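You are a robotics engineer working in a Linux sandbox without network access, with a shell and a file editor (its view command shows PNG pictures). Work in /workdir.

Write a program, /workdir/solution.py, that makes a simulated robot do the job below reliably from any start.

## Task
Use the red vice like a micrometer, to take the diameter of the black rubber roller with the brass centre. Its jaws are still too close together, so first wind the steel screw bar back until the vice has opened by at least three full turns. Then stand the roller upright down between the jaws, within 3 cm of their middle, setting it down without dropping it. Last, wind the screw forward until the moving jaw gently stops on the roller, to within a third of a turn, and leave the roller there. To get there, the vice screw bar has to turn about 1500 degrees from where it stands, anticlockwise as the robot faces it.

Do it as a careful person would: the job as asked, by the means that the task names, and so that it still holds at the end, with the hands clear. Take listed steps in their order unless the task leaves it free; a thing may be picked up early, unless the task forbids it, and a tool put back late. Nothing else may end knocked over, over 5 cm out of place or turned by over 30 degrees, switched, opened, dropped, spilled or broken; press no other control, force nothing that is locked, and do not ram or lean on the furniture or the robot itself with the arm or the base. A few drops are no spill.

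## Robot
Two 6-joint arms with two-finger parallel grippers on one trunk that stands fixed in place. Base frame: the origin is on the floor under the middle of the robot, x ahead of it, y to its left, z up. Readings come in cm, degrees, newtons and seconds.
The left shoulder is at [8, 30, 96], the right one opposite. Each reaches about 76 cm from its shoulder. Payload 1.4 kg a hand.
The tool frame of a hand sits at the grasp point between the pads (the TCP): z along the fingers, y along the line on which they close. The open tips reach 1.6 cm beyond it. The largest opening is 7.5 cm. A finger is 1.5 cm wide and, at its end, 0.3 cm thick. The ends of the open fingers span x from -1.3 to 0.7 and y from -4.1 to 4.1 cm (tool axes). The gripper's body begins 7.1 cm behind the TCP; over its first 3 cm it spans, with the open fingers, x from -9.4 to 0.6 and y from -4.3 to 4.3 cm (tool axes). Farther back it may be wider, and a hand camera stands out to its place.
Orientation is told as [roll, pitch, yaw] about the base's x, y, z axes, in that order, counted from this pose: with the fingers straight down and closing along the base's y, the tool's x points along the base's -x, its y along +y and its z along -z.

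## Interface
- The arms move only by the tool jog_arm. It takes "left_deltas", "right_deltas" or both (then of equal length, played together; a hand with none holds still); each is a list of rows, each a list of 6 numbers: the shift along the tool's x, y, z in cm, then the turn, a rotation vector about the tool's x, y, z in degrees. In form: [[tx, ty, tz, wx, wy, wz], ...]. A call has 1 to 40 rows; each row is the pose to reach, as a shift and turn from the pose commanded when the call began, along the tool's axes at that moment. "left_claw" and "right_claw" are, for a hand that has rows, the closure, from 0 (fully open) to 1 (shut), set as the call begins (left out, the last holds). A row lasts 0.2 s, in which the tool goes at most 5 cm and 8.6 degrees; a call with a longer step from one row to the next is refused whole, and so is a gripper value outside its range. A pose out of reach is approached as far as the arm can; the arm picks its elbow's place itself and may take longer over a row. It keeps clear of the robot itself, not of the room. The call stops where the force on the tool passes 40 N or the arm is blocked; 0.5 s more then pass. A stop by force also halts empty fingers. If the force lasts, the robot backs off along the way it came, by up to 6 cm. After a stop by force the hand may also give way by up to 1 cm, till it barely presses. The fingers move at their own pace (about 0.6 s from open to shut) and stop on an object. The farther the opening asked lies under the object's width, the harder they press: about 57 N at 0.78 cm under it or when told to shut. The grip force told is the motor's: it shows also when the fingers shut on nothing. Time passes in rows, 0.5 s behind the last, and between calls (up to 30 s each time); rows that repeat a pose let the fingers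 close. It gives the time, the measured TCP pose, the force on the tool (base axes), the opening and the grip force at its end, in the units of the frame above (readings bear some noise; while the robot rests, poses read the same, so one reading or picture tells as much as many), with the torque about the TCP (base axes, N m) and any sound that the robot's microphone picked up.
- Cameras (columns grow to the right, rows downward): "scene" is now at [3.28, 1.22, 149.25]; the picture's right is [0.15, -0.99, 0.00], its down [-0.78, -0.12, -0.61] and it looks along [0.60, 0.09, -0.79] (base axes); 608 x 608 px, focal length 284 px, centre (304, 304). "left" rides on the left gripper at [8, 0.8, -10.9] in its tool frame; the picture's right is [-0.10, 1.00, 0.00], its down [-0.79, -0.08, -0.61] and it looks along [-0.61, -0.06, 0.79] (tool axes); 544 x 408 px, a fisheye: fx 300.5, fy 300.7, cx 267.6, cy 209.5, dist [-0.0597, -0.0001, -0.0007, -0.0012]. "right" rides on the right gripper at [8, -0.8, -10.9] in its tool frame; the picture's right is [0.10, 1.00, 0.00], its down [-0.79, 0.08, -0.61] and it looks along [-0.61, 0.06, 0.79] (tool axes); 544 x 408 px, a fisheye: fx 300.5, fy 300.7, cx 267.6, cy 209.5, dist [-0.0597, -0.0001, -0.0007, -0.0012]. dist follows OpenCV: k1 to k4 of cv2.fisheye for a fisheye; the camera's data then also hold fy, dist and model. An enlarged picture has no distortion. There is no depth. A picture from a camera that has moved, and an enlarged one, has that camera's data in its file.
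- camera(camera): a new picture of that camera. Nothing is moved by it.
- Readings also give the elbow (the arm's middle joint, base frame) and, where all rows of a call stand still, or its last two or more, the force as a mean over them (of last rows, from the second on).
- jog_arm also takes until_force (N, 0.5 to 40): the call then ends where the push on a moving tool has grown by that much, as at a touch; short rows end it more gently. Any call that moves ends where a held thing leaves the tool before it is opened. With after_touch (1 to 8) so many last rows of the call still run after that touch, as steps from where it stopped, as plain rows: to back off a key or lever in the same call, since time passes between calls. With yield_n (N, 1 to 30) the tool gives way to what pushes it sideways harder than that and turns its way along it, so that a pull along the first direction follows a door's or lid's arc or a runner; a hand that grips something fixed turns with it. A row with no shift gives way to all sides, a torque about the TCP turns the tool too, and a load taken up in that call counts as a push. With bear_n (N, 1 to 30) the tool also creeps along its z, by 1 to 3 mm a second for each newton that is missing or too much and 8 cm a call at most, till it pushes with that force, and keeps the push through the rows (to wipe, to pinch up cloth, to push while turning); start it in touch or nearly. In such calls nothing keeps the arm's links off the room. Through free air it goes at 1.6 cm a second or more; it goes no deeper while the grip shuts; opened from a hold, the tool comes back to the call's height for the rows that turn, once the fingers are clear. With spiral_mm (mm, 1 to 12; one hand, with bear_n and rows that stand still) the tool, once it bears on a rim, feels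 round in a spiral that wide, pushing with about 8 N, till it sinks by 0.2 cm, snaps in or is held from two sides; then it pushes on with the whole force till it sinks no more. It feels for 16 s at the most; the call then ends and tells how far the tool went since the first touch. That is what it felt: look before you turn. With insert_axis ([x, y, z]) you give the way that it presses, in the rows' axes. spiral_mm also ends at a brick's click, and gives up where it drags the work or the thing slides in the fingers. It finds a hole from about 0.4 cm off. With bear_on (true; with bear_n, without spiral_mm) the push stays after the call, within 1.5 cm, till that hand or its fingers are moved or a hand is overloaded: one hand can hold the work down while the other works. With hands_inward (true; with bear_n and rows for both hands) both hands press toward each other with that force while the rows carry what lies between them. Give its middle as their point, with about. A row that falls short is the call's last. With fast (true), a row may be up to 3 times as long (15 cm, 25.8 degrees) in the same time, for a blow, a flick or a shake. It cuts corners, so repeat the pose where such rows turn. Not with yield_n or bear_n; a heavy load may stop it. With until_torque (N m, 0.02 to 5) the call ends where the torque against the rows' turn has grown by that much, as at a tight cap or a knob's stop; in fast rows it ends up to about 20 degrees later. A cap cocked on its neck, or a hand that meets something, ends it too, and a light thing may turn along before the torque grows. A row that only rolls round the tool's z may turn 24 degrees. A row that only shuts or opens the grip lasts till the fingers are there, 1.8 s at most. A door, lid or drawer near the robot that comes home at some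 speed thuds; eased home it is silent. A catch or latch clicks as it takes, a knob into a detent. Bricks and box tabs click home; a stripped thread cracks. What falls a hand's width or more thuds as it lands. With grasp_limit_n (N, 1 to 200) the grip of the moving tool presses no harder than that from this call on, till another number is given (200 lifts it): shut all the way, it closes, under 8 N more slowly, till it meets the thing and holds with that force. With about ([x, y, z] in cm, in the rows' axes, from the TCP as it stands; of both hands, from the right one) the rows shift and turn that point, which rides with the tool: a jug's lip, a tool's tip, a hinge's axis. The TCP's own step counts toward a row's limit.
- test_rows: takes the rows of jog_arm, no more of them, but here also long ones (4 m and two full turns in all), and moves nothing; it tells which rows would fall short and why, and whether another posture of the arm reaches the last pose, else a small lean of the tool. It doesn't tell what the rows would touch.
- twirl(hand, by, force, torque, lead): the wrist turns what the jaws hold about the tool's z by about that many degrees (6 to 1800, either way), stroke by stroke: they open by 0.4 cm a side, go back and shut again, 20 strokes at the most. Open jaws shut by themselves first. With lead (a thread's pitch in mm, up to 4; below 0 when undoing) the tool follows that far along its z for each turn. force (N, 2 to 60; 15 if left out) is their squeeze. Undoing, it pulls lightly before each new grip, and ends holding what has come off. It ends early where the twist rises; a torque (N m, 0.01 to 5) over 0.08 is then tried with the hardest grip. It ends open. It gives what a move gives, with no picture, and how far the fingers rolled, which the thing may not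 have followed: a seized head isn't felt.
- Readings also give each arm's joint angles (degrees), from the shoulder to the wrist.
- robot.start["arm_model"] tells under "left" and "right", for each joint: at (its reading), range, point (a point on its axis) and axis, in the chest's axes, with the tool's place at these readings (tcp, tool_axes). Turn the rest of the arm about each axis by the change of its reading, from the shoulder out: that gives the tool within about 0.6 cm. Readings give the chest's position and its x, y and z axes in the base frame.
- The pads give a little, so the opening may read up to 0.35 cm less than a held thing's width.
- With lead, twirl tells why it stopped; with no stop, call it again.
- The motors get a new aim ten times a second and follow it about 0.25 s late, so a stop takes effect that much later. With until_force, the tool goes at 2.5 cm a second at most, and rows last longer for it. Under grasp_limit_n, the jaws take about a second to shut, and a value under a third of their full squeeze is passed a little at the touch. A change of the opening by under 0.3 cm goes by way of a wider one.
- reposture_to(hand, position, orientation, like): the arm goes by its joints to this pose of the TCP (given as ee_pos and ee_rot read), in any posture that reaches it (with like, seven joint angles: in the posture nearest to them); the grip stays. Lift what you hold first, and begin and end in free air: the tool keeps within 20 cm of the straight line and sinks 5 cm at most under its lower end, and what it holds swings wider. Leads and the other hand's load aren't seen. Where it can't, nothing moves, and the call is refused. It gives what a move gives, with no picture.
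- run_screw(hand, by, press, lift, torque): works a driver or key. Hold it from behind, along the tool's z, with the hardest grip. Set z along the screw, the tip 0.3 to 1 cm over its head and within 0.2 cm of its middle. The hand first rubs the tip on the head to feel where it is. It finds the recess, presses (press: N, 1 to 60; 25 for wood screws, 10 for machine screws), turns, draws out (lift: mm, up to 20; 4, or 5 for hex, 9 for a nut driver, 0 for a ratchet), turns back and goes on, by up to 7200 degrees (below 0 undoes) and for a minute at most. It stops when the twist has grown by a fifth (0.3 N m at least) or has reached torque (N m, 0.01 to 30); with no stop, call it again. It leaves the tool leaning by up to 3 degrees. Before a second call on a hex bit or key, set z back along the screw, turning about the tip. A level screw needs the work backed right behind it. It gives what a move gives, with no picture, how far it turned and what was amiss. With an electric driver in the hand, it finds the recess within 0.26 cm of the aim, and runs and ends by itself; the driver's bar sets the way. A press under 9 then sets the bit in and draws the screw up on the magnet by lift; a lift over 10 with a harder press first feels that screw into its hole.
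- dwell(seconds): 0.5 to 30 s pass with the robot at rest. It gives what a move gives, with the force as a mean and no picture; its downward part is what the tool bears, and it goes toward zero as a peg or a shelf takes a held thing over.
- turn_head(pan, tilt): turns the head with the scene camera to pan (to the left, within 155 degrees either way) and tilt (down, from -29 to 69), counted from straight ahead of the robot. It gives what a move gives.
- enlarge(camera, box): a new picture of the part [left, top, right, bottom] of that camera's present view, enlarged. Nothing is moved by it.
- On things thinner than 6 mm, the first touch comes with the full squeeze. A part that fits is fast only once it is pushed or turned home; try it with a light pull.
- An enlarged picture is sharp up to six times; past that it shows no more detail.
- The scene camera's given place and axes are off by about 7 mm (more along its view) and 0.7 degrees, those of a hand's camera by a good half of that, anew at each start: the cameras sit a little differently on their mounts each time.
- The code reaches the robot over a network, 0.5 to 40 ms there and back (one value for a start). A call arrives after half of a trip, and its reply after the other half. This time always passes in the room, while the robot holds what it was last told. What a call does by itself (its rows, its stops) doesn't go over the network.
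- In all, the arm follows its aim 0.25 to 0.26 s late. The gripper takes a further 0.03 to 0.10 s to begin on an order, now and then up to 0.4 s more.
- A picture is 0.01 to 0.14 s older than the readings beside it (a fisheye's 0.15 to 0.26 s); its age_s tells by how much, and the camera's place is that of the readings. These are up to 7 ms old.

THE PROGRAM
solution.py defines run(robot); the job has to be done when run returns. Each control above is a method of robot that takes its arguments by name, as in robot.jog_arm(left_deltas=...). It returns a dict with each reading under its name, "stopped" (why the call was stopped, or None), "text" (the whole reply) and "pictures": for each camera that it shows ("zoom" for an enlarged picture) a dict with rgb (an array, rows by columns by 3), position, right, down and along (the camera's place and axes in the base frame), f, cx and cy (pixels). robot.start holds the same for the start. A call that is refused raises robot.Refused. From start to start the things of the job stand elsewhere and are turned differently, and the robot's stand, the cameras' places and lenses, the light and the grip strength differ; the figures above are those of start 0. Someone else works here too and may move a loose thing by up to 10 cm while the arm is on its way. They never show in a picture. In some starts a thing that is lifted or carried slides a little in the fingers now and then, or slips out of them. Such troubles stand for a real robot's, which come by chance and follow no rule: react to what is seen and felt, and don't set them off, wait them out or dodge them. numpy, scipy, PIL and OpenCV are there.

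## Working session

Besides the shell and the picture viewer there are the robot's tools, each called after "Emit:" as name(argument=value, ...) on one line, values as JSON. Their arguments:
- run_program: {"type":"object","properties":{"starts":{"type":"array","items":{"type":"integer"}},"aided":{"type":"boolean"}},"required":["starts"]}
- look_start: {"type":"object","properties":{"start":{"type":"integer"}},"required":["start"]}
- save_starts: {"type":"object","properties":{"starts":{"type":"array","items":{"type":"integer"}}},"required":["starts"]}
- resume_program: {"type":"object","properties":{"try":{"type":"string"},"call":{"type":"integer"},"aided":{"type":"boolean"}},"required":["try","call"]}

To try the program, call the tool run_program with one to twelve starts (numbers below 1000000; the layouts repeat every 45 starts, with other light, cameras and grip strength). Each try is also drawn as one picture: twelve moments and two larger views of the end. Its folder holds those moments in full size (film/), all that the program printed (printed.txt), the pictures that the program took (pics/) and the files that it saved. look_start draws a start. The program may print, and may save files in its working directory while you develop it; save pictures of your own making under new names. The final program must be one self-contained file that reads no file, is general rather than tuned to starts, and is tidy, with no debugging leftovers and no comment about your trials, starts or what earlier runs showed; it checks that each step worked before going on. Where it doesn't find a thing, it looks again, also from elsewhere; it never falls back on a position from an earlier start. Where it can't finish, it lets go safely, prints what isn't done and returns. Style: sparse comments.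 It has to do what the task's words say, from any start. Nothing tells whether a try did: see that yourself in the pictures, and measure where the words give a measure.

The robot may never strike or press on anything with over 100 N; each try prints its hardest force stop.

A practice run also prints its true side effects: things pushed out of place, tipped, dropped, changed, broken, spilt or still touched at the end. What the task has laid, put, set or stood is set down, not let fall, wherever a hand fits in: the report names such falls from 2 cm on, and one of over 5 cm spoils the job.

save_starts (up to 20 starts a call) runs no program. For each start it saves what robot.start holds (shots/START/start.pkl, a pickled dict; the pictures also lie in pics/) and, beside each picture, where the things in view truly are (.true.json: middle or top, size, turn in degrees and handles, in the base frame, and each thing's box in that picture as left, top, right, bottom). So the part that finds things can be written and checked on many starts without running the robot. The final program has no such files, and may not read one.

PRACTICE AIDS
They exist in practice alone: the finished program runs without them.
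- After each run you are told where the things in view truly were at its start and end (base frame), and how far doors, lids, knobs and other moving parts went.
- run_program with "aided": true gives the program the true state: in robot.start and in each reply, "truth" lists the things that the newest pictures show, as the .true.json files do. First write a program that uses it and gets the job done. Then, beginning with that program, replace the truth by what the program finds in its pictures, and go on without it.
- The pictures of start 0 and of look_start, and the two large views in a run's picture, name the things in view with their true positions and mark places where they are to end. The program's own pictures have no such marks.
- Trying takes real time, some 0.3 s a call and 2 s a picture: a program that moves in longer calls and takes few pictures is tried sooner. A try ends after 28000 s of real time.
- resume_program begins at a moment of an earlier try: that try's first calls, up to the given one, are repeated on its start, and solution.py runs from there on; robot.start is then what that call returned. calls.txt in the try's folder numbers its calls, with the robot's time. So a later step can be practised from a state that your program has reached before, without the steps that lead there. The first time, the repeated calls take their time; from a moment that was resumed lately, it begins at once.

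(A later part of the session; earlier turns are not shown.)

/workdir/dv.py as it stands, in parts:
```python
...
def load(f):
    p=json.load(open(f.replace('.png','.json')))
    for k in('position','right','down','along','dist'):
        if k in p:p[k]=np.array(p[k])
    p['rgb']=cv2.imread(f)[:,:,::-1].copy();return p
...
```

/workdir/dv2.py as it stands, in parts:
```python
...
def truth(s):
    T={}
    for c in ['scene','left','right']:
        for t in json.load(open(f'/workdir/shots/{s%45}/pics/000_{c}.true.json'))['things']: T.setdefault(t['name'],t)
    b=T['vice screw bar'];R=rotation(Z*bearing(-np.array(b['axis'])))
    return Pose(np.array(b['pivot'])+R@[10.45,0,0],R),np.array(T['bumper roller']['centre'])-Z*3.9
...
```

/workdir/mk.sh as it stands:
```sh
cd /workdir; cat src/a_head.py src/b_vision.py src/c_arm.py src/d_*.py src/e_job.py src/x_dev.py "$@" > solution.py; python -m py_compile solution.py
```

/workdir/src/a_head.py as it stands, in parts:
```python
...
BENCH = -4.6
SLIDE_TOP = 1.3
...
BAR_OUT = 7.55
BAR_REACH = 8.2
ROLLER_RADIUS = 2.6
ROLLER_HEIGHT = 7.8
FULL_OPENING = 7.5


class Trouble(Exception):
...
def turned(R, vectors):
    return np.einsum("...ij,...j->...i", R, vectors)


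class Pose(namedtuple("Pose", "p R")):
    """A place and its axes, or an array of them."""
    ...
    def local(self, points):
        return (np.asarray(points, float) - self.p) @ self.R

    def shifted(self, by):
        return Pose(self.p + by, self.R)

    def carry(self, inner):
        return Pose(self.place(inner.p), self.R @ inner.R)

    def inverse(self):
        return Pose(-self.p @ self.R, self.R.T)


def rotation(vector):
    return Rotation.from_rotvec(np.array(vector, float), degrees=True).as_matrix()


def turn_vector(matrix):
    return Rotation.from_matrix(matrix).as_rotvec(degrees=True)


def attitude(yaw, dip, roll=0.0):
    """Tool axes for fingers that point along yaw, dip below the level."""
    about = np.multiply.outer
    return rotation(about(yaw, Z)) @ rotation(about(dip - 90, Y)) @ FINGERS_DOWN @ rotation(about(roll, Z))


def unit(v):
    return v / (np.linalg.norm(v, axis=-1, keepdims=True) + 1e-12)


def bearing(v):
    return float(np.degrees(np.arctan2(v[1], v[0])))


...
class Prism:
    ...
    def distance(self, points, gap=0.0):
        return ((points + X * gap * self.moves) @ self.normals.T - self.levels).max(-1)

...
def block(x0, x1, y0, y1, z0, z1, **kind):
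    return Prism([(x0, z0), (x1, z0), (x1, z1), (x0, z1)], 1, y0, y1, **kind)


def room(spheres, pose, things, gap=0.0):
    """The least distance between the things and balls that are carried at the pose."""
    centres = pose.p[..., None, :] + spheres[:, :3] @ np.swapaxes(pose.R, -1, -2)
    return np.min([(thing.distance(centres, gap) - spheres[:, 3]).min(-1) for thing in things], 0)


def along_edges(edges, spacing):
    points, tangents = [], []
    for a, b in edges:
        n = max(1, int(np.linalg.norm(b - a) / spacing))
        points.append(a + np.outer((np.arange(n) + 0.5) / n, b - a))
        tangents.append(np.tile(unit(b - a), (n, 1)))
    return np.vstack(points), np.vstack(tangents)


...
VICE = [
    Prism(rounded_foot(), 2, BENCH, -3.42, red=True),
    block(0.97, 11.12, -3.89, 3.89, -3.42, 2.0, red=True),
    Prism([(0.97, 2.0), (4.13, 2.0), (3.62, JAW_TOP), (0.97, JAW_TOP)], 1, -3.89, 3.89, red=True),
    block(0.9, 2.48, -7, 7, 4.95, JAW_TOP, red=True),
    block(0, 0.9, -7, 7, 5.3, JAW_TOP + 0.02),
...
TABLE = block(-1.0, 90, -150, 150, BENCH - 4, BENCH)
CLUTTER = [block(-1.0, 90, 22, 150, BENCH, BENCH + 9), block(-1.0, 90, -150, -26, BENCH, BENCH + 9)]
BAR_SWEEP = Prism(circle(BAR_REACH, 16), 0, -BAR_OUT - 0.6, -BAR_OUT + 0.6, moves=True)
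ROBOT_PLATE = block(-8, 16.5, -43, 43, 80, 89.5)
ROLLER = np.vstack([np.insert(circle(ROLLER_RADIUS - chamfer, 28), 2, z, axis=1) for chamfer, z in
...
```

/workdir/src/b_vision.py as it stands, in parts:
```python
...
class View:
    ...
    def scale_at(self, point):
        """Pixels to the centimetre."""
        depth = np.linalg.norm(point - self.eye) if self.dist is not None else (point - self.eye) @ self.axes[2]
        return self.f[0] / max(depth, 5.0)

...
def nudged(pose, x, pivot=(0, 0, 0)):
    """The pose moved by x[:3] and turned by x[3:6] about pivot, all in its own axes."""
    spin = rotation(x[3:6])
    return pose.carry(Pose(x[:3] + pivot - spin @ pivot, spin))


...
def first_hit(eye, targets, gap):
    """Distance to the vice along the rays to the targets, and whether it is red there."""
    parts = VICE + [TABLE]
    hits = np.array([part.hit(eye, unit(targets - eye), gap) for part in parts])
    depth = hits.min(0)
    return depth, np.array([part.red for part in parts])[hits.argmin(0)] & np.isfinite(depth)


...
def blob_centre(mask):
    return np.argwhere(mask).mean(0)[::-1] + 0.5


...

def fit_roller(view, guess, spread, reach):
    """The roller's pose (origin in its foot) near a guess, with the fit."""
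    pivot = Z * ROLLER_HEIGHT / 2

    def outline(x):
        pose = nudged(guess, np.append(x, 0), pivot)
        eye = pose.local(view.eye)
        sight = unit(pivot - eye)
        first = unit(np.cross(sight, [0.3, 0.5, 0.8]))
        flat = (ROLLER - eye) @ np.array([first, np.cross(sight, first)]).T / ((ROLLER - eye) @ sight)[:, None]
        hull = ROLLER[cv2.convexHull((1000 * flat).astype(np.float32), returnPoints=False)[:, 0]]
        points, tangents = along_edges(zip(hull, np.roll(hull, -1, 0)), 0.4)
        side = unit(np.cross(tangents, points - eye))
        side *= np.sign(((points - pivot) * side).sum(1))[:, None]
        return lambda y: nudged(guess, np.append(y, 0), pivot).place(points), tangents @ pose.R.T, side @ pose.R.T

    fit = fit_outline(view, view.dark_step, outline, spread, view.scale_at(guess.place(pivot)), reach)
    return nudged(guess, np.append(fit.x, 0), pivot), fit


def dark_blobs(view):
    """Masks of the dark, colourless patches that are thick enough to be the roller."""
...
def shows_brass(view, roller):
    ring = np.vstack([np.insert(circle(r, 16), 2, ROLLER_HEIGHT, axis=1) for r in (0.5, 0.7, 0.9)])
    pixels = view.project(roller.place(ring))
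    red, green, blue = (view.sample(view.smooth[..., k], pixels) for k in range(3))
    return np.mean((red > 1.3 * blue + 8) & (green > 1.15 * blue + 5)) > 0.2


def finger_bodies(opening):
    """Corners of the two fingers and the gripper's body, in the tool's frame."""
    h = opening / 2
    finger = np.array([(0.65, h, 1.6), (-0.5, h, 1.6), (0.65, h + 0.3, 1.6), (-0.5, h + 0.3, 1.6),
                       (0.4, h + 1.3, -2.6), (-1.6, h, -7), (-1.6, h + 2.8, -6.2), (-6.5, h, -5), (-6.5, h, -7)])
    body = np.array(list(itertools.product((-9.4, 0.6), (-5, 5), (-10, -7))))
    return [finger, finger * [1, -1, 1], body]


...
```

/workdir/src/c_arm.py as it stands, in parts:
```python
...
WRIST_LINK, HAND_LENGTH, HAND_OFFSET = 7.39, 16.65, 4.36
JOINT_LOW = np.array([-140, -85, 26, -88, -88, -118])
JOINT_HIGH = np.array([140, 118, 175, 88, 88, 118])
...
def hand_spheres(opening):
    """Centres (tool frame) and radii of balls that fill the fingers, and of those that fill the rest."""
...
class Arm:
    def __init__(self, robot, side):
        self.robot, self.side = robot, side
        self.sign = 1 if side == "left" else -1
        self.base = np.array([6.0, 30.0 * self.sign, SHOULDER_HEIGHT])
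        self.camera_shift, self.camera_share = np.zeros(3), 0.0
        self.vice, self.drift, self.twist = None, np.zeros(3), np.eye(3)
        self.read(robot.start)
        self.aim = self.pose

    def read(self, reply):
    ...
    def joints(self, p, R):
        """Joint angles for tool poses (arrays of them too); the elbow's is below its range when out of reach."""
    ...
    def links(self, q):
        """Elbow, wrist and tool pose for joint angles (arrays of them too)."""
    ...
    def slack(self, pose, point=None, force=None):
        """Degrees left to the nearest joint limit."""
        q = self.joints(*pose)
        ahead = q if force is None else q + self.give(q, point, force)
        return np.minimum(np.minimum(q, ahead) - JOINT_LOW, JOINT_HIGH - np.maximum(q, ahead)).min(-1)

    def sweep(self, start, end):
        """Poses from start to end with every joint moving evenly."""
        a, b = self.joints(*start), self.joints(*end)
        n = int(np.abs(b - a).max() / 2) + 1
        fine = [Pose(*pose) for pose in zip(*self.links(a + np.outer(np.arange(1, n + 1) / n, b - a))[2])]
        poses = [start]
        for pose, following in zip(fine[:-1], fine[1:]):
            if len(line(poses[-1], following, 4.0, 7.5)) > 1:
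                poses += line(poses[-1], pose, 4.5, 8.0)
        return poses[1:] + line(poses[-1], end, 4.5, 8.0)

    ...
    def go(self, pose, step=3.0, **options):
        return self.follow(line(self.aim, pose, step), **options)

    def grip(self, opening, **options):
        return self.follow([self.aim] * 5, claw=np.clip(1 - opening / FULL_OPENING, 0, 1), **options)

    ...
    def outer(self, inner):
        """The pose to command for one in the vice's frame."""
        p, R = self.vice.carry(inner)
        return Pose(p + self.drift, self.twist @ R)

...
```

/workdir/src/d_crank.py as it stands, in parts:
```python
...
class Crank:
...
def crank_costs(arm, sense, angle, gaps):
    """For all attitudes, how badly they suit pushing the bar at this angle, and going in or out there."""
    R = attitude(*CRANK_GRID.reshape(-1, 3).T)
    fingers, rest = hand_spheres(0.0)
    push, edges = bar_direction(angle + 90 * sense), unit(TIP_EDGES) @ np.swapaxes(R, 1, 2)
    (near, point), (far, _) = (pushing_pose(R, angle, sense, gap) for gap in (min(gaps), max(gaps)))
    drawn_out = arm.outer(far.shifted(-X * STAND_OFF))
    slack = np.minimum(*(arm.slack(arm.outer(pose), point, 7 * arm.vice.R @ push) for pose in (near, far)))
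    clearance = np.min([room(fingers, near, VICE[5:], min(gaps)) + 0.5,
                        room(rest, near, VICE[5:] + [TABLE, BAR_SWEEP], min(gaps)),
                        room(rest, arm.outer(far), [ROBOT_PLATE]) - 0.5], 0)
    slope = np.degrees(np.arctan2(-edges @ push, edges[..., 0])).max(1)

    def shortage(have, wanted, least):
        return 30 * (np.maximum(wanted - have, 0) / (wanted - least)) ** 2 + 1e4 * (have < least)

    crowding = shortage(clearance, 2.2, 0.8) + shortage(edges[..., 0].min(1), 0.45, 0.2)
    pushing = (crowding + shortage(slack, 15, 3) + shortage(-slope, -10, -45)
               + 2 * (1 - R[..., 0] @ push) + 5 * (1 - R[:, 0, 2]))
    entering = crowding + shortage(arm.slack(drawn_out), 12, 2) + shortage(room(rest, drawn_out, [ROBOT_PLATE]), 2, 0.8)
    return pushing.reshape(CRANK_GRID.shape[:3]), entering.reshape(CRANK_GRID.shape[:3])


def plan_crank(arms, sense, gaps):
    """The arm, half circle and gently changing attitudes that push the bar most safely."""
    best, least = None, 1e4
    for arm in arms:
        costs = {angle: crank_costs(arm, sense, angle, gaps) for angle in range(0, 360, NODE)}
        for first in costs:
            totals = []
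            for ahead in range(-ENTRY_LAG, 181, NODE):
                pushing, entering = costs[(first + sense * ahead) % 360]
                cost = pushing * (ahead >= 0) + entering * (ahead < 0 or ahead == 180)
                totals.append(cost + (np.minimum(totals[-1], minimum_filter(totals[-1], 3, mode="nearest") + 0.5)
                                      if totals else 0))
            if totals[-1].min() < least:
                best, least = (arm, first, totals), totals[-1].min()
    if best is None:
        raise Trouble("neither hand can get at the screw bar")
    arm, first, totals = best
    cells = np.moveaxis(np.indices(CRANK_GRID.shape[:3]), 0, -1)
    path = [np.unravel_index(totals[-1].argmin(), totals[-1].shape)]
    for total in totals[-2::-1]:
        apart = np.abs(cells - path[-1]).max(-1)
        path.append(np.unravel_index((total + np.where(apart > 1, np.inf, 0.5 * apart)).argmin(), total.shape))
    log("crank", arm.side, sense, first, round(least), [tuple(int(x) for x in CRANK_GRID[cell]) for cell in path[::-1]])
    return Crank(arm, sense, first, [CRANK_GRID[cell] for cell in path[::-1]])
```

```bash
cd /workdir; python - <<'EOF'
s=open('src/a_head.py').read()
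s=s.replace('''def along_edges(''','''def shortage(have, wanted, least):
    """A cost that grows as a margin shrinks from what is wanted, and forbids one under the least."""
    return 30 * (np.maximum(wanted - have, 0) / (wanted - least)) ** 2 + FORBIDDEN * (have < least)


def along_edges(''')
s=s.replace('FULL_OPENING = 7.5\n','FULL_OPENING = 7.5\nFORBIDDEN = 1e4\n')
s=s.replace('''ROBOT_PLATE =''','''LEVEL_BAR = block(-BAR_OUT - 0.7, -BAR_OUT + 0.7, -BAR_REACH, BAR_REACH, -1.2, 1.2, moves=True)
ROBOT_PLATE =''')
open('src/a_head.py','w').write(s)

s=open('src/b_vision.py').read()
s=s.replace('''def fit_roller(view, guess, spread, reach):
    """The roller's pose (origin in its foot) near a guess, with the fit."""''','''def fit_roller(view, guess, spread, reach, vice, gap):
    """The roller's pose (origin in its foot) near a guess, with the fit; the vice may hide a part."""''')
s=s.replace('''        return lambda y: nudged(guess, np.append(y, 0), pivot).place(points), tangents @ pose.R.T, side @ pose.R.T
''','''        depth = np.min([first_hit(vice.local(view.eye), vice.local(pose.place(points + s * side)), gap)[0]
                        for s in (0.3, -0.3)], 0)
        keep = depth > np.linalg.norm(points - eye, axis=1) - 1.5
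        return (lambda y: nudged(guess, np.append(y, 0), pivot).place(points[keep]),
                tangents[keep] @ pose.R.T, side[keep] @ pose.R.T)
''')
s=s.replace('''def finger_bodies(''','''def standing_roller(view, vice, gap):
    """Where in the vice's frame the roller stands, on the bench or between the jaws; or None."""
    eye, found = vice.local(view.eye), []
    for blob in dark_blobs(view):
        ray = view.ray(blob_centre(blob)) @ vice.R
        for floor, above in itertools.product((BENCH, SLIDE_TOP), (4.0, 5.5, 7.0)):
            centre = eye + ray * (floor + above - eye[2]) / min(ray[2], -0.05)
            area = blob.sum() / view.scale_at(vice.place(centre)) ** 2
            fits_there = centre[0] > 0 if floor == BENCH else -gap < centre[0] < 0 and abs(centre[1]) < 6
            if fits_there and 10 < area < 110:
                guess = vice.carry(Pose(centre - Z * above, np.eye(3)))
                pose, fit = fit_roller(view, guess, [1.5, 1.5, 0.1, 1, 1], 1.2, vice, gap)
                log("  roller?", vice.local(pose.p), round(fit.share, 2), fit.count, shows_brass(view, pose), round(area))
                if fit.share > 0.55 and fit.count > 20 and shows_brass(view, pose):
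                    found.append((fit.share * fit.count, vice.inverse().carry(pose)))
    return max(found, key=lambda pair: pair[0])[1] if found else None


def finger_bodies(''')
open('src/b_vision.py','w').write(s)

s=open('src/d_crank.py').read()
a=s.index('    def shortage');b=s.index('    crowding =')
s=s[:a].rstrip()+'\n'+s[b:]
s=s.replace('best, least = None, 1e4','best, least = None, FORBIDDEN')
s=s.replace('''room(rest, arm.outer(far), [ROBOT_PLATE]) - 0.5], 0)''','''arm.over_plate(arm.outer(far)) - 0.5], 0)''')
s=s.replace('''    pushing = (crowding + shortage(slack, 15, 3) + shortage(-slope, -10, -45)
''','''    sideways = np.abs(arm.joints(*arm.outer(far))[:, 4])
    pushing = (crowding + shortage(slack, 15, 3) + shortage(-slope, -10, -45) + shortage(-sideways, -45, -80)
''')
s=s.replace('''    entering = crowding + shortage(arm.slack(drawn_out), 12, 2) + shortage(room(rest, drawn_out, [ROBOT_PLATE]), 2, 0.8)
''','''    to_jaw = unit(arm.vice.place([-max(gaps) - 2, 0, 2]) - drawn_out.place(CAMERA_PLACE))
    aside = np.degrees(np.arccos((to_jaw * turned(drawn_out.R, CAMERA_AXIS)).sum(1)))
    entering = (crowding + shortage(arm.slack(drawn_out), 12, 2) + shortage(arm.over_plate(drawn_out), 2.5, 1)
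                + 0.3 * np.maximum(aside - 25, 0))
''')
open('src/d_crank.py','w').write(s)

s=open('src/c_arm.py').read()
s=s.replace('''JOINT_LOW =''','''CAMERA_PLACE, CAMERA_AXIS = np.array([8.0, 0.0, -10.9]), unit(np.array([-0.61, 0.0, 0.79]))
JOINT_LOW =''')
s=s.replace('''    def sweep(self''','''    def over_plate(self, pose):
        """Room between the robot's own base plate and the hand and wrist."""
        wrist = self.links(self.joints(*pose))[1]
        return np.minimum(room(hand_spheres(0.0)[1], pose, [ROBOT_PLATE]), ROBOT_PLATE.distance(wrist) - 4.5)

    def pulled_in(self, inner):
        """A pose in the vice's frame, drawn toward the shoulder as far as the arm's length demands."""
        for _ in range(20):
            q = self.joints(*self.outer(inner))
            out = turned(rotation(np.multiply.outer(q[..., 0], Z)), X) @ self.vice.R
            inner = inner.shifted(-0.4 * out * (q[..., 2:3] < JOINT_LOW[2]))
        return inner

    def sweep(self''')
s=s.replace('''    def grip(self''','''    def close_in(self, inner, tries=3):
        """Go to a pose in the vice's frame and make up for sag and friction; False if it stays off."""
        goal = self.outer(inner)
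        self.go(Pose(goal.p + self.sag.p, self.sag.R @ goal.R), step=1.5)
        for _ in range(tries):
            miss, skew = goal.p - self.pose.p, turn_vector(goal.R @ self.pose.R.T)
            if np.linalg.norm(miss) < 0.25 and np.linalg.norm(skew) < 1.5:
                break
            self.sag = Pose(np.clip(self.sag.p + 0.8 * miss, -3, 3), rotation(0.6 * skew.clip(-4, 4)) @ self.sag.R)
            self.go(Pose(goal.p + self.sag.p, self.sag.R @ goal.R))
        log("  close_in", self.inner().p, "miss", inner.p - self.inner().p, "sag", self.sag.p, turn_vector(self.sag.R), self.force)
        return np.linalg.norm(goal.p - self.pose.p) < 0.8

    def grip(self''')
s=s.replace('''        self.read(robot.start)
''','''        self.sag = Pose(np.zeros(3), np.eye(3))
        self.read(robot.start)
''')
open('src/c_arm.py','w').write(s)
EOF
cat > src/d_grasp.py <<'EOF'


# ---------------------------------------------------------------- holding the roller

CARRY_HEIGHT, RELEASE_OPENING = 16.5, 6.8
SEAT = np.array([-ROLLER_RADIUS - 0.4, 0.0, SLIDE_TOP])
# Dip of the fingers, how far below the roller's top they hold it, and how far short of its axis.
HOLDS = np.array(list(itertools.product(np.arange(15, 56, 2.5), (0.7, 1.1, 1.6, 2.2), (0.0, 0.5, 1.0))))

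Move = namedtuple("Move", "cost arm hold pick_yaw place_yaw target")


def holding_pose(foot, yaw, hold):
    dip, below, short = np.asarray(hold).T
    ahead = turned(rotation(np.multiply.outer(yaw, Z)), X)
    p = foot + np.multiply.outer(ROLLER_HEIGHT - below, Z) - ahead * np.asarray(short)[..., None]
    return Pose(p, attitude(yaw, dip))


def hold_costs(arm, foot, gap, opening):
    """For every hold on a roller that stands at foot, the cost of the best yaw and that yaw."""
    yaws = bearing(foot - arm.vice.local(arm.base)) + np.arange(-70, 71, 5)
    pose = holding_pose(foot, np.repeat(yaws, len(HOLDS)), np.tile(HOLDS, (len(yaws), 1)))
    cost = 0.5 * shortage(arm.slack(arm.outer(pose)), 12, 0) + 0.002 * arm.joints(*arm.outer(pose))[:, 4] ** 2
    fingers, rest = hand_spheres(opening)
    things = VICE + CLUTTER + [TABLE, LEVEL_BAR]
    able = cost < FORBIDDEN
    if able.any():
        low = Pose(pose.p[able], pose.R[able])
        high = arm.pulled_in(low.shifted(Z * 8))
        cost[able] += (shortage(room(fingers, low, things, gap), 1.2, 0.1)
                       + shortage(np.minimum(*(room(rest, at, things, gap) for at in (low, high))), 2.0, 0.0))
    cost = cost.reshape(len(yaws), -1)
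    return cost.min(0), yaws[cost.argmin(0)]


def plan_move(arms, foot, target, gap):
    """The best way to take the roller from foot to target with one hold."""
    moves = []
    for arm in arms:
        pick, pick_yaw = hold_costs(arm, foot, gap, FULL_OPENING)
        place, place_yaw = hold_costs(arm, target, gap, RELEASE_OPENING)
        cost = pick + place + 8 * (2.2 - HOLDS[:, 1]) ** 2 + 6 * HOLDS[:, 2] ** 2
        k = cost.argmin()
        moves.append(Move(cost[k], arm, HOLDS[k], pick_yaw[k], place_yaw[k], target))
    return min(moves, key=lambda move: move.cost)
EOF
cat > t16.py <<'EOF'
exec(open('dv2.py').read())
for f in ('c_arm','d_crank','d_grasp'): exec(open(f'/workdir/src/{f}.py').read())
log=print
class Rb: pass
r=Rb();r.start=pickle.load(open(f'shots/0/start.pkl','rb'))
arms=[Arm(r,x) for x in('left','right')]
if __name__=='__main__':
  for s in range(45):
    vice,rol=truth(s);vice=vice.shifted(vice.R[:,0]*.25);foot=vice.local(rol);foot[2]=BENCH
    for a in arms:a.vice=vice
    t=time.time();m=plan_move(arms,foot,SEAT,7.25);o=[]
    for f,y,w in((foot,m.pick_yaw,7.5),(SEAT,m.place_yaw,6.8)):
        P=holding_pose(f,y,m.hold);o+=[round(y),np.array([m.arm.slack(m.arm.outer(P))]+[room(S,P,VICE+[TABLE,LEVEL_BAR],7.25) for S in hand_spheres(w)]).round(1)]
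    print(s,round(m.cost),m.arm.side,m.hold,*o,round(time.time()-t,1))
  for s in (0,6,24):
    vice,rol=truth(s);vice=vice.shifted(vice.R[:,0]*.25)
    for a in arms:a.vice=vice
    for sense in(1,-1): plan_crank(arms,sense,(4.8,7.3))
EOF
python t16.py | sed 's/, /,/g'
```

```text
0 7 left [37.5  1.6  0. ] -41 [13.2  2.   3.3] -3 [30.1  1.2  4.1] 0.7
1 4 left [45.   2.2  0. ] -38 [14.7  4.   5.1] -3 [23.8  1.1  4.2] 0.8
2 9 left [47.5  1.6  0.5] -46 [24.3  1.3  4.3] -15 [10.6  0.9  5.1] 0.9
3 9 left [40.   1.6  0.5] -46 [11.1  4.7  4.4] -10 [14.9  1.1  4.4] 0.8
4 3 left [50.   2.2  0. ] -37 [48.8  2.1  2. ] -2 [35.9  1.1  4.7] 0.8
5 3 left [52.5  2.2  0. ] -38 [39.8  4.   4.6] -1 [22.   1.1  4.6] 0.9
6 47 right [22.5  1.1  1. ] -12 [6.4 5.5 0.4] -2 [39.4  0.8  1.4] 0.6
7 7 left [45.   2.2  0.5] -39 [30.2  1.4  4. ] -15 [14.5  0.9  4.2] 0.8
8 6 left [47.5  2.2  0.5] -39 [22.6  4.   4.2] -15 [13.5  0.9  4.5] 0.8
9 3 left [47.5  2.2  0. ] -43 [47.   3.   4.2] -3 [18.   1.1  4.5] 0.8
10 48 left [25.   1.1  1. ] -51 [52.3  0.6  2.2] -28 [16.9  0.6  2.3] 0.8
11 3 left [52.5  2.2  0. ] -37 [11.8  4.   4.6] 0 [24.1  1.1  4.6] 0.8
12 7 left [45.   2.2  0.5] -40 [31.3  1.2  4. ] -15 [14.5  0.9  4.2] 0.8
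13 6 left [47.5  2.2  0.5] -50 [23.8  1.9  4.2] -15 [13.5  0.9  4.5] 0.9
14 55 right [35.   1.1  0. ] 37 [21.9  0.5  0.5] 11 [5.5 0.7 4.4] 0.9
15 16 right [27.5  1.6  0.5] 62 [9.3 3.9 2.1] 11 [24.1  0.8  2.4] 0.8
16 31 left [25.   1.1  1. ] -40 [32.8  3.4  2.2] -28 [16.9  0.6  2.3] 0.7
17 35 right [22.5  1.1  0.5] 1 [9.8 5.5 0.4] 8 [39.6  0.9  1.6] 0.6
18 10 right [35.   1.6  0. ] -31 [9.7 0.9 2.4] 3 [53.6  1.2  3.9] 0.8
19 8 left [35.   1.6  0. ] -40 [16.1  4.8  3.1] -3 [34.4  1.2  3.9] 0.7
20 3 left [47.5  2.2  0. ] -41 [24.1  4.   5.7] -3 [18.   1.1  4.5] 0.9
21 20 right [25.   1.6  0.5] 68 [11.3  2.8  1.7] 11 [27.6  0.7  1.8] 0.8
22 11 left [50.   2.2  0. ] -30 [27.4  0.7  1.5] -3 [17.6  1.   4.7] 0.9
23 3 left [47.5  2.2  0. ] -46 [43.2  2.   4.2] -3 [18.   1.1  4.5] 0.9
24 9 right [30.   1.6  0. ] 43 [22.5  1.2  1.8] 1 [46.9  0.9  2.8] 0.7
25 35 left [22.5  1.1  1. ] -44 [16.6  5.5  1.6] -28 [23.1  0.5  1.7] 0.6
26 8 left [37.5  1.6  0. ] -40 [12.7  4.7  3.7] -3 [31.3  1.2  4.1] 0.8
27 9 left [32.5  1.6  0. ] -41 [26.3  4.8  3.6] -5 [14.4  1.   3.4] 0.8
28 31 left [25.   1.1  1. ] -49 [40.   1.1  2.2] -28 [16.9  0.6  2.3] 0.8
29 21 left [45.   1.1  0.5] -21 [43.1  0.8  2.6] -15 [14.5  1.   5.3] 1.0
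30 13 right [30.   1.6  0. ] -17 [26.9  2.2  1.3] 3 [48.   0.9  2.7] 0.7
31 3 left [52.5  2.2  0. ] -38 [30.1  2.7  4.6] 0 [24.1  1.1  4.6] 0.8
32 3 left [47.5  2.2  0. ] -40 [34.9  2.   4.2] -3 [20.7  1.1  4.5] 0.9
33 10 left [32.5  1.6  0. ] -44 [9.8 4.8 3.6] -5 [12.6  1.   3.4] 0.8
34 5 right [37.5  2.2  0. ] -30 [11.4  1.4  2.1] 1 [54.5  0.9  3.5] 0.7
35 9 left [40.   1.6  0.5] -42 [11.5  4.7  5.5] -10 [14.9  1.1  4.4] 0.8
36 6 left [47.5  2.2  0.5] -38 [10.3  4.   6.2] -15 [13.5  0.9  4.5] 0.9
37 10 left [32.5  1.6  0. ] -47 [35.1  1.1  3.5] -6 [10.1  1.   3.4] 0.7
38 37 left [25.   1.1  1. ] -36 [52.5  0.8  1.6] -28 [16.9  0.6  2.3] 0.9
39 12 left [30.   1.6  0. ] -39 [9.1 4.9 3. ] -3 [32.   0.9  2.7] 0.8
40 9 right [32.5  1.6  0. ] -37 [18.7  1.1  2.4] 1 [49.7  1.   3.4] 0.8
41 7 left [42.5  2.2  0. ] -47 [19.2  4.1  3.8] -10 [11.4  0.8  3.9] 1.0
42 9 left [32.5  1.6  0. ] -39 [13.9  4.8  2.9] -3 [34.5  1.   3.3] 0.8
43 3 left [52.5  2.2  0. ] -29 [41.9  1.1  3. ] 0 [24.1  1.1  4.6] 0.9
44 21 left [25.   1.6  0.5] -75 [26.8  1.3  1.7] -12 [11.5  0.7  1.8] 0.7
crank right 1 105 10 [(10,0,60),(10,0,60),(10,0,60),(10,0,60),(10,0,60),(20,0,45),(10,0,30),(0,0,15),(0,0,0),(0,0,-15),(10,10,-30),(0,10,-45),(0,10,-60),(0,10,-75),(0,10,-75)]
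crank right -1 75 10 [(-10,0,-60),(-10,0,-60),(-10,0,-60),(-10,0,-60),(-10,0,-60),(-20,0,-45),(-10,0,-30),(0,0,-15),(0,0,0),(0,0,15),(-10,10,30),(0,10,45),(0,10,60),(0,10,75),(0,10,75)]
crank right 1 75 76 [(-20,30,45),(-10,30,45),(0,20,30),(0,20,30),(0,20,15),(0,20,0),(0,20,-15),(0,20,-30),(0,20,-45),(0,20,-45),(10,30,-60),(0,30,-75),(0,30,-75),(-10,30,-90),(0,40,-90)]
crank left -1 135 60 [(-30,20,75),(-30,20,90),(-30,10,105),(-30,10,105),(-40,10,90),(-40,0,75),(-30,0,60),(-30,0,45),(-30,0,30),(-30,0,30),(-30,10,30),(-30,10,30),(-30,10,30),(-30,20,45),(-30,20,30)]
crank right 1 45 89 [(10,30,90),(10,30,90),(10,20,75),(10,20,60),(10,20,45),(0,20,30),(0,20,15),(0,20,0),(10,20,-15),(20,30,-30),(10,30,-45),(0,30,-60),(0,30,-75),(-10,30,-90),(-10,30,-90)]
crank right -1 150 88 [(-10,30,-105),(-10,30,-90),(-10,20,-90),(-10,20,-75),(-10,20,-75),(-10,20,-75),(0,30,-90),(0,30,-75),(0,30,-75),(10,30,-60),(20,30,-60),(20,30,-45),(30,20,-30),(30,20,-15),(30,20,-15)]
```

```bash
cd /workdir; ls; cat mk.sh; wc -l src/*; cat src/a_head.py
```

```text
__pycache__
dv.py
dv2.py
kin.py
lib0.py
m1.py
m2.py
m3.py
m4.py
m5.py
mk.sh
pics
runs
sheet.py
shots
solution.py
src
start0
t1.py
t10.py
t11.py
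t12.py
t13.py
t14.py
t15.py
t16.py
t2.py
t3.py
t4.py
t5.py
t6.py
t7.py
t8.py
t9.py
tab.py
v
vfit.py
cd /workdir; cat src/a_head.py src/b_vision.py src/c_arm.py src/d_*.py src/e_job.py src/x_dev.py "$@" > solution.py; python -m py_compile solution.py
  188 src/a_head.py
  328 src/b_vision.py
  191 src/c_arm.py
   92 src/d_crank.py
   46 src/d_grasp.py
  129 src/e_job.py
   30 src/x_dev.py
 1004 total
"""Gauge the rubber roller in the red vice: wind open, stand the roller in, wind gently shut.

Lengths are in cm, angles in degrees. The vice's frame has its origin on the screw's axis in the
face of the fixed jaw, x along the screw away from the bar, and z up.
"""
import itertools
from collections import namedtuple

import cv2
import numpy as np
from scipy.ndimage import map_coordinates, minimum_filter
from scipy.spatial.transform import Rotation

X, Y, Z = np.eye(3)
FINGERS_DOWN = np.diag([-1.0, 1.0, -1.0])

PITCH = 0.6
BENCH = -4.6
SLIDE_TOP = 1.3
JAW_TOP = 7.6
BAR_OUT = 7.55
BAR_REACH = 8.2
ROLLER_RADIUS = 2.6
ROLLER_HEIGHT = 7.8
FULL_OPENING = 7.5
FORBIDDEN = 1e4


class Trouble(Exception):
    """A step that cannot be finished."""


# ---------------------------------------------------------------- geometry

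def turned(R, vectors):
    return np.einsum("...ij,...j->...i", R, vectors)


class Pose(namedtuple("Pose", "p R")):
    """A place and its axes, or an array of them."""

    def place(self, points):
        return turned(self.R, points) + self.p

    def local(self, points):
        return (np.asarray(points, float) - self.p) @ self.R

    def shifted(self, by):
        return Pose(self.p + by, self.R)

    def carry(self, inner):
        return Pose(self.place(inner.p), self.R @ inner.R)

    def inverse(self):
        return Pose(-self.p @ self.R, self.R.T)


def rotation(vector):
    return Rotation.from_rotvec(np.array(vector, float), degrees=True).as_matrix()


def turn_vector(matrix):
    return Rotation.from_matrix(matrix).as_rotvec(degrees=True)


def attitude(yaw, dip, roll=0.0):
    """Tool axes for fingers that point along yaw, dip below the level."""
    about = np.multiply.outer
    return rotation(about(yaw, Z)) @ rotation(about(dip - 90, Y)) @ FINGERS_DOWN @ rotation(about(roll, Z))


def unit(v):
    return v / (np.linalg.norm(v, axis=-1, keepdims=True) + 1e-12)


def bearing(v):
    return float(np.degrees(np.arctan2(v[1], v[0])))


def angle_between(a, b):
    return float(np.degrees(np.arccos(np.clip(unit(a) @ unit(b), -1, 1))))


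def wrap(angle, period=360.0):
    return (angle + period / 2) % period - period / 2


def circle(radius, count):
    t = np.arange(count) * 2 * np.pi / count
    return radius * np.stack([np.cos(t), np.sin(t)], 1)


def line(start, end, step=3.0, turn=6.0):
    """Poses after start up to end, no farther apart than step and turn."""
    spin = turn_vector(start.R.T @ end.R)
    n = int(np.ceil(max(np.linalg.norm(end.p - start.p) / step, np.linalg.norm(spin) / turn, 1)))
    return [Pose(start.p + (end.p - start.p) * k / n, start.R @ rotation(spin * k / n))
            for k in range(1, n + 1)]


class Prism:
    """A convex profile drawn out along one axis."""

    def __init__(self, profile, axis, low, high, red=False, moves=False):
        profile = np.array(profile, float)
        self.red, self.moves = red, moves
        self.corners = V = np.vstack([np.insert(profile, axis, end, axis=1) for end in (low, high)])
        n = len(profile)
        normals = unit(np.vstack([np.cross(np.roll(V[:n], -1, 0) - V[:n], V[n] - V[0]),
                                  V[0] - V[n], V[n] - V[0]]))
        on_face = np.vstack([V[:n], V[0], V[n]])
        self.normals = normals * np.sign(((on_face - V.mean(0)) * normals).sum(1))[:, None]
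        self.levels = (self.normals * on_face).sum(1)
        self.edges = [(V[a], V[b]) for i in range(n)
                      for a, b in ((i, (i + 1) % n), (n + i, n + (i + 1) % n), (i, n + i))]

    def distance(self, points, gap=0.0):
        return ((points + X * gap * self.moves) @ self.normals.T - self.levels).max(-1)

    def hit(self, origin, rays, gap):
        slope = rays @ self.normals.T
        slope[np.abs(slope) < 1e-9] = 1e-9
        t = (self.levels - self.normals @ (origin + X * gap * self.moves)) / slope
        enter = np.where(slope < 0, t, -np.inf).max(1)
        leave = np.where(slope > 0, t, np.inf).min(1)
        return np.where((enter < leave) & (enter > 0), enter, np.inf)


def block(x0, x1, y0, y1, z0, z1, **kind):
    return Prism([(x0, z0), (x1, z0), (x1, z1), (x0, z1)], 1, y0, y1, **kind)


def room(spheres, pose, things, gap=0.0):
    """The least distance between the things and balls that are carried at the pose."""
    centres = pose.p[..., None, :] + spheres[:, :3] @ np.swapaxes(pose.R, -1, -2)
    return np.min([(thing.distance(centres, gap) - spheres[:, 3]).min(-1) for thing in things], 0)


def shortage(have, wanted, least):
    """A cost that grows as a margin shrinks from what is wanted, and forbids one under the least."""
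    return 30 * (np.maximum(wanted - have, 0) / (wanted - least)) ** 2 + FORBIDDEN * (have < least)


def along_edges(edges, spacing):
    points, tangents = [], []
    for a, b in edges:
        n = max(1, int(np.linalg.norm(b - a) / spacing))
        points.append(a + np.outer((np.arange(n) + 0.5) / n, b - a))
        tangents.append(np.tile(unit(b - a), (n, 1)))
    return np.vstack(points), np.vstack(tangents)


def rounded_foot():
    centres = [(10.03, 6.6), (0.91, 6.6), (0.91, -6.6), (10.03, -6.6)]
    arc = circle(1.76, 12)
    return [np.add(c, arc[(3 * k + i) % 12]) for k, c in enumerate(centres) for i in range(4)]


# Back to front, then the slide.
VICE = [
    Prism(rounded_foot(), 2, BENCH, -3.42, red=True),
    block(0.97, 11.12, -3.89, 3.89, -3.42, 2.0, red=True),
    Prism([(0.97, 2.0), (4.13, 2.0), (3.62, JAW_TOP), (0.97, JAW_TOP)], 1, -3.89, 3.89, red=True),
    block(0.9, 2.48, -7, 7, 4.95, JAW_TOP, red=True),
    block(0, 0.9, -7, 7, 5.3, JAW_TOP + 0.02),
    block(-0.9, 0, -7, 7, 5.3, JAW_TOP + 0.02, moves=True),
    block(-2.48, -0.9, -7, 7, 4.95, JAW_TOP, red=True, moves=True),
    Prism([(-5.61, -1.72), (-0.94, -1.72), (-0.94, JAW_TOP), (-3.19, JAW_TOP), (-5.61, 2.09)],
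          1, -3.54, 3.54, red=True, moves=True),
    Prism(circle(1.45, 12), 0, -8.5, -5.61, moves=True),
    block(-0.94, 10.0, -2.14, 2.14, -1.9, SLIDE_TOP, moves=True),
]
TABLE = block(-1.0, 90, -150, 150, BENCH - 4, BENCH)
CLUTTER = [block(-1.0, 90, 22, 150, BENCH, BENCH + 9), block(-1.0, 90, -150, -26, BENCH, BENCH + 9)]
BAR_SWEEP = Prism(circle(BAR_REACH, 16), 0, -BAR_OUT - 0.6, -BAR_OUT + 0.6, moves=True)
LEVEL_BAR = block(-BAR_OUT - 0.7, -BAR_OUT + 0.7, -BAR_REACH, BAR_REACH, -1.2, 1.2, moves=True)
ROBOT_PLATE = block(-8, 16.5, -43, 43, 80, 89.5)
ROLLER = np.vstack([np.insert(circle(ROLLER_RADIUS - chamfer, 28), 2, z, axis=1) for chamfer, z in
                    ((0.35, 0), (0, 0.35), (0, ROLLER_HEIGHT - 0.45), (0.35, ROLLER_HEIGHT - 0.1))])


def bar_direction(angle):
    """In the vice's frame; the angle grows anticlockwise as one faces the screw."""
    return np.array([0.0, -np.cos(np.radians(angle)), np.sin(np.radians(angle))])


def bar_bearing(point):
    return float(np.degrees(np.arctan2(point[2], -point[1])))
```

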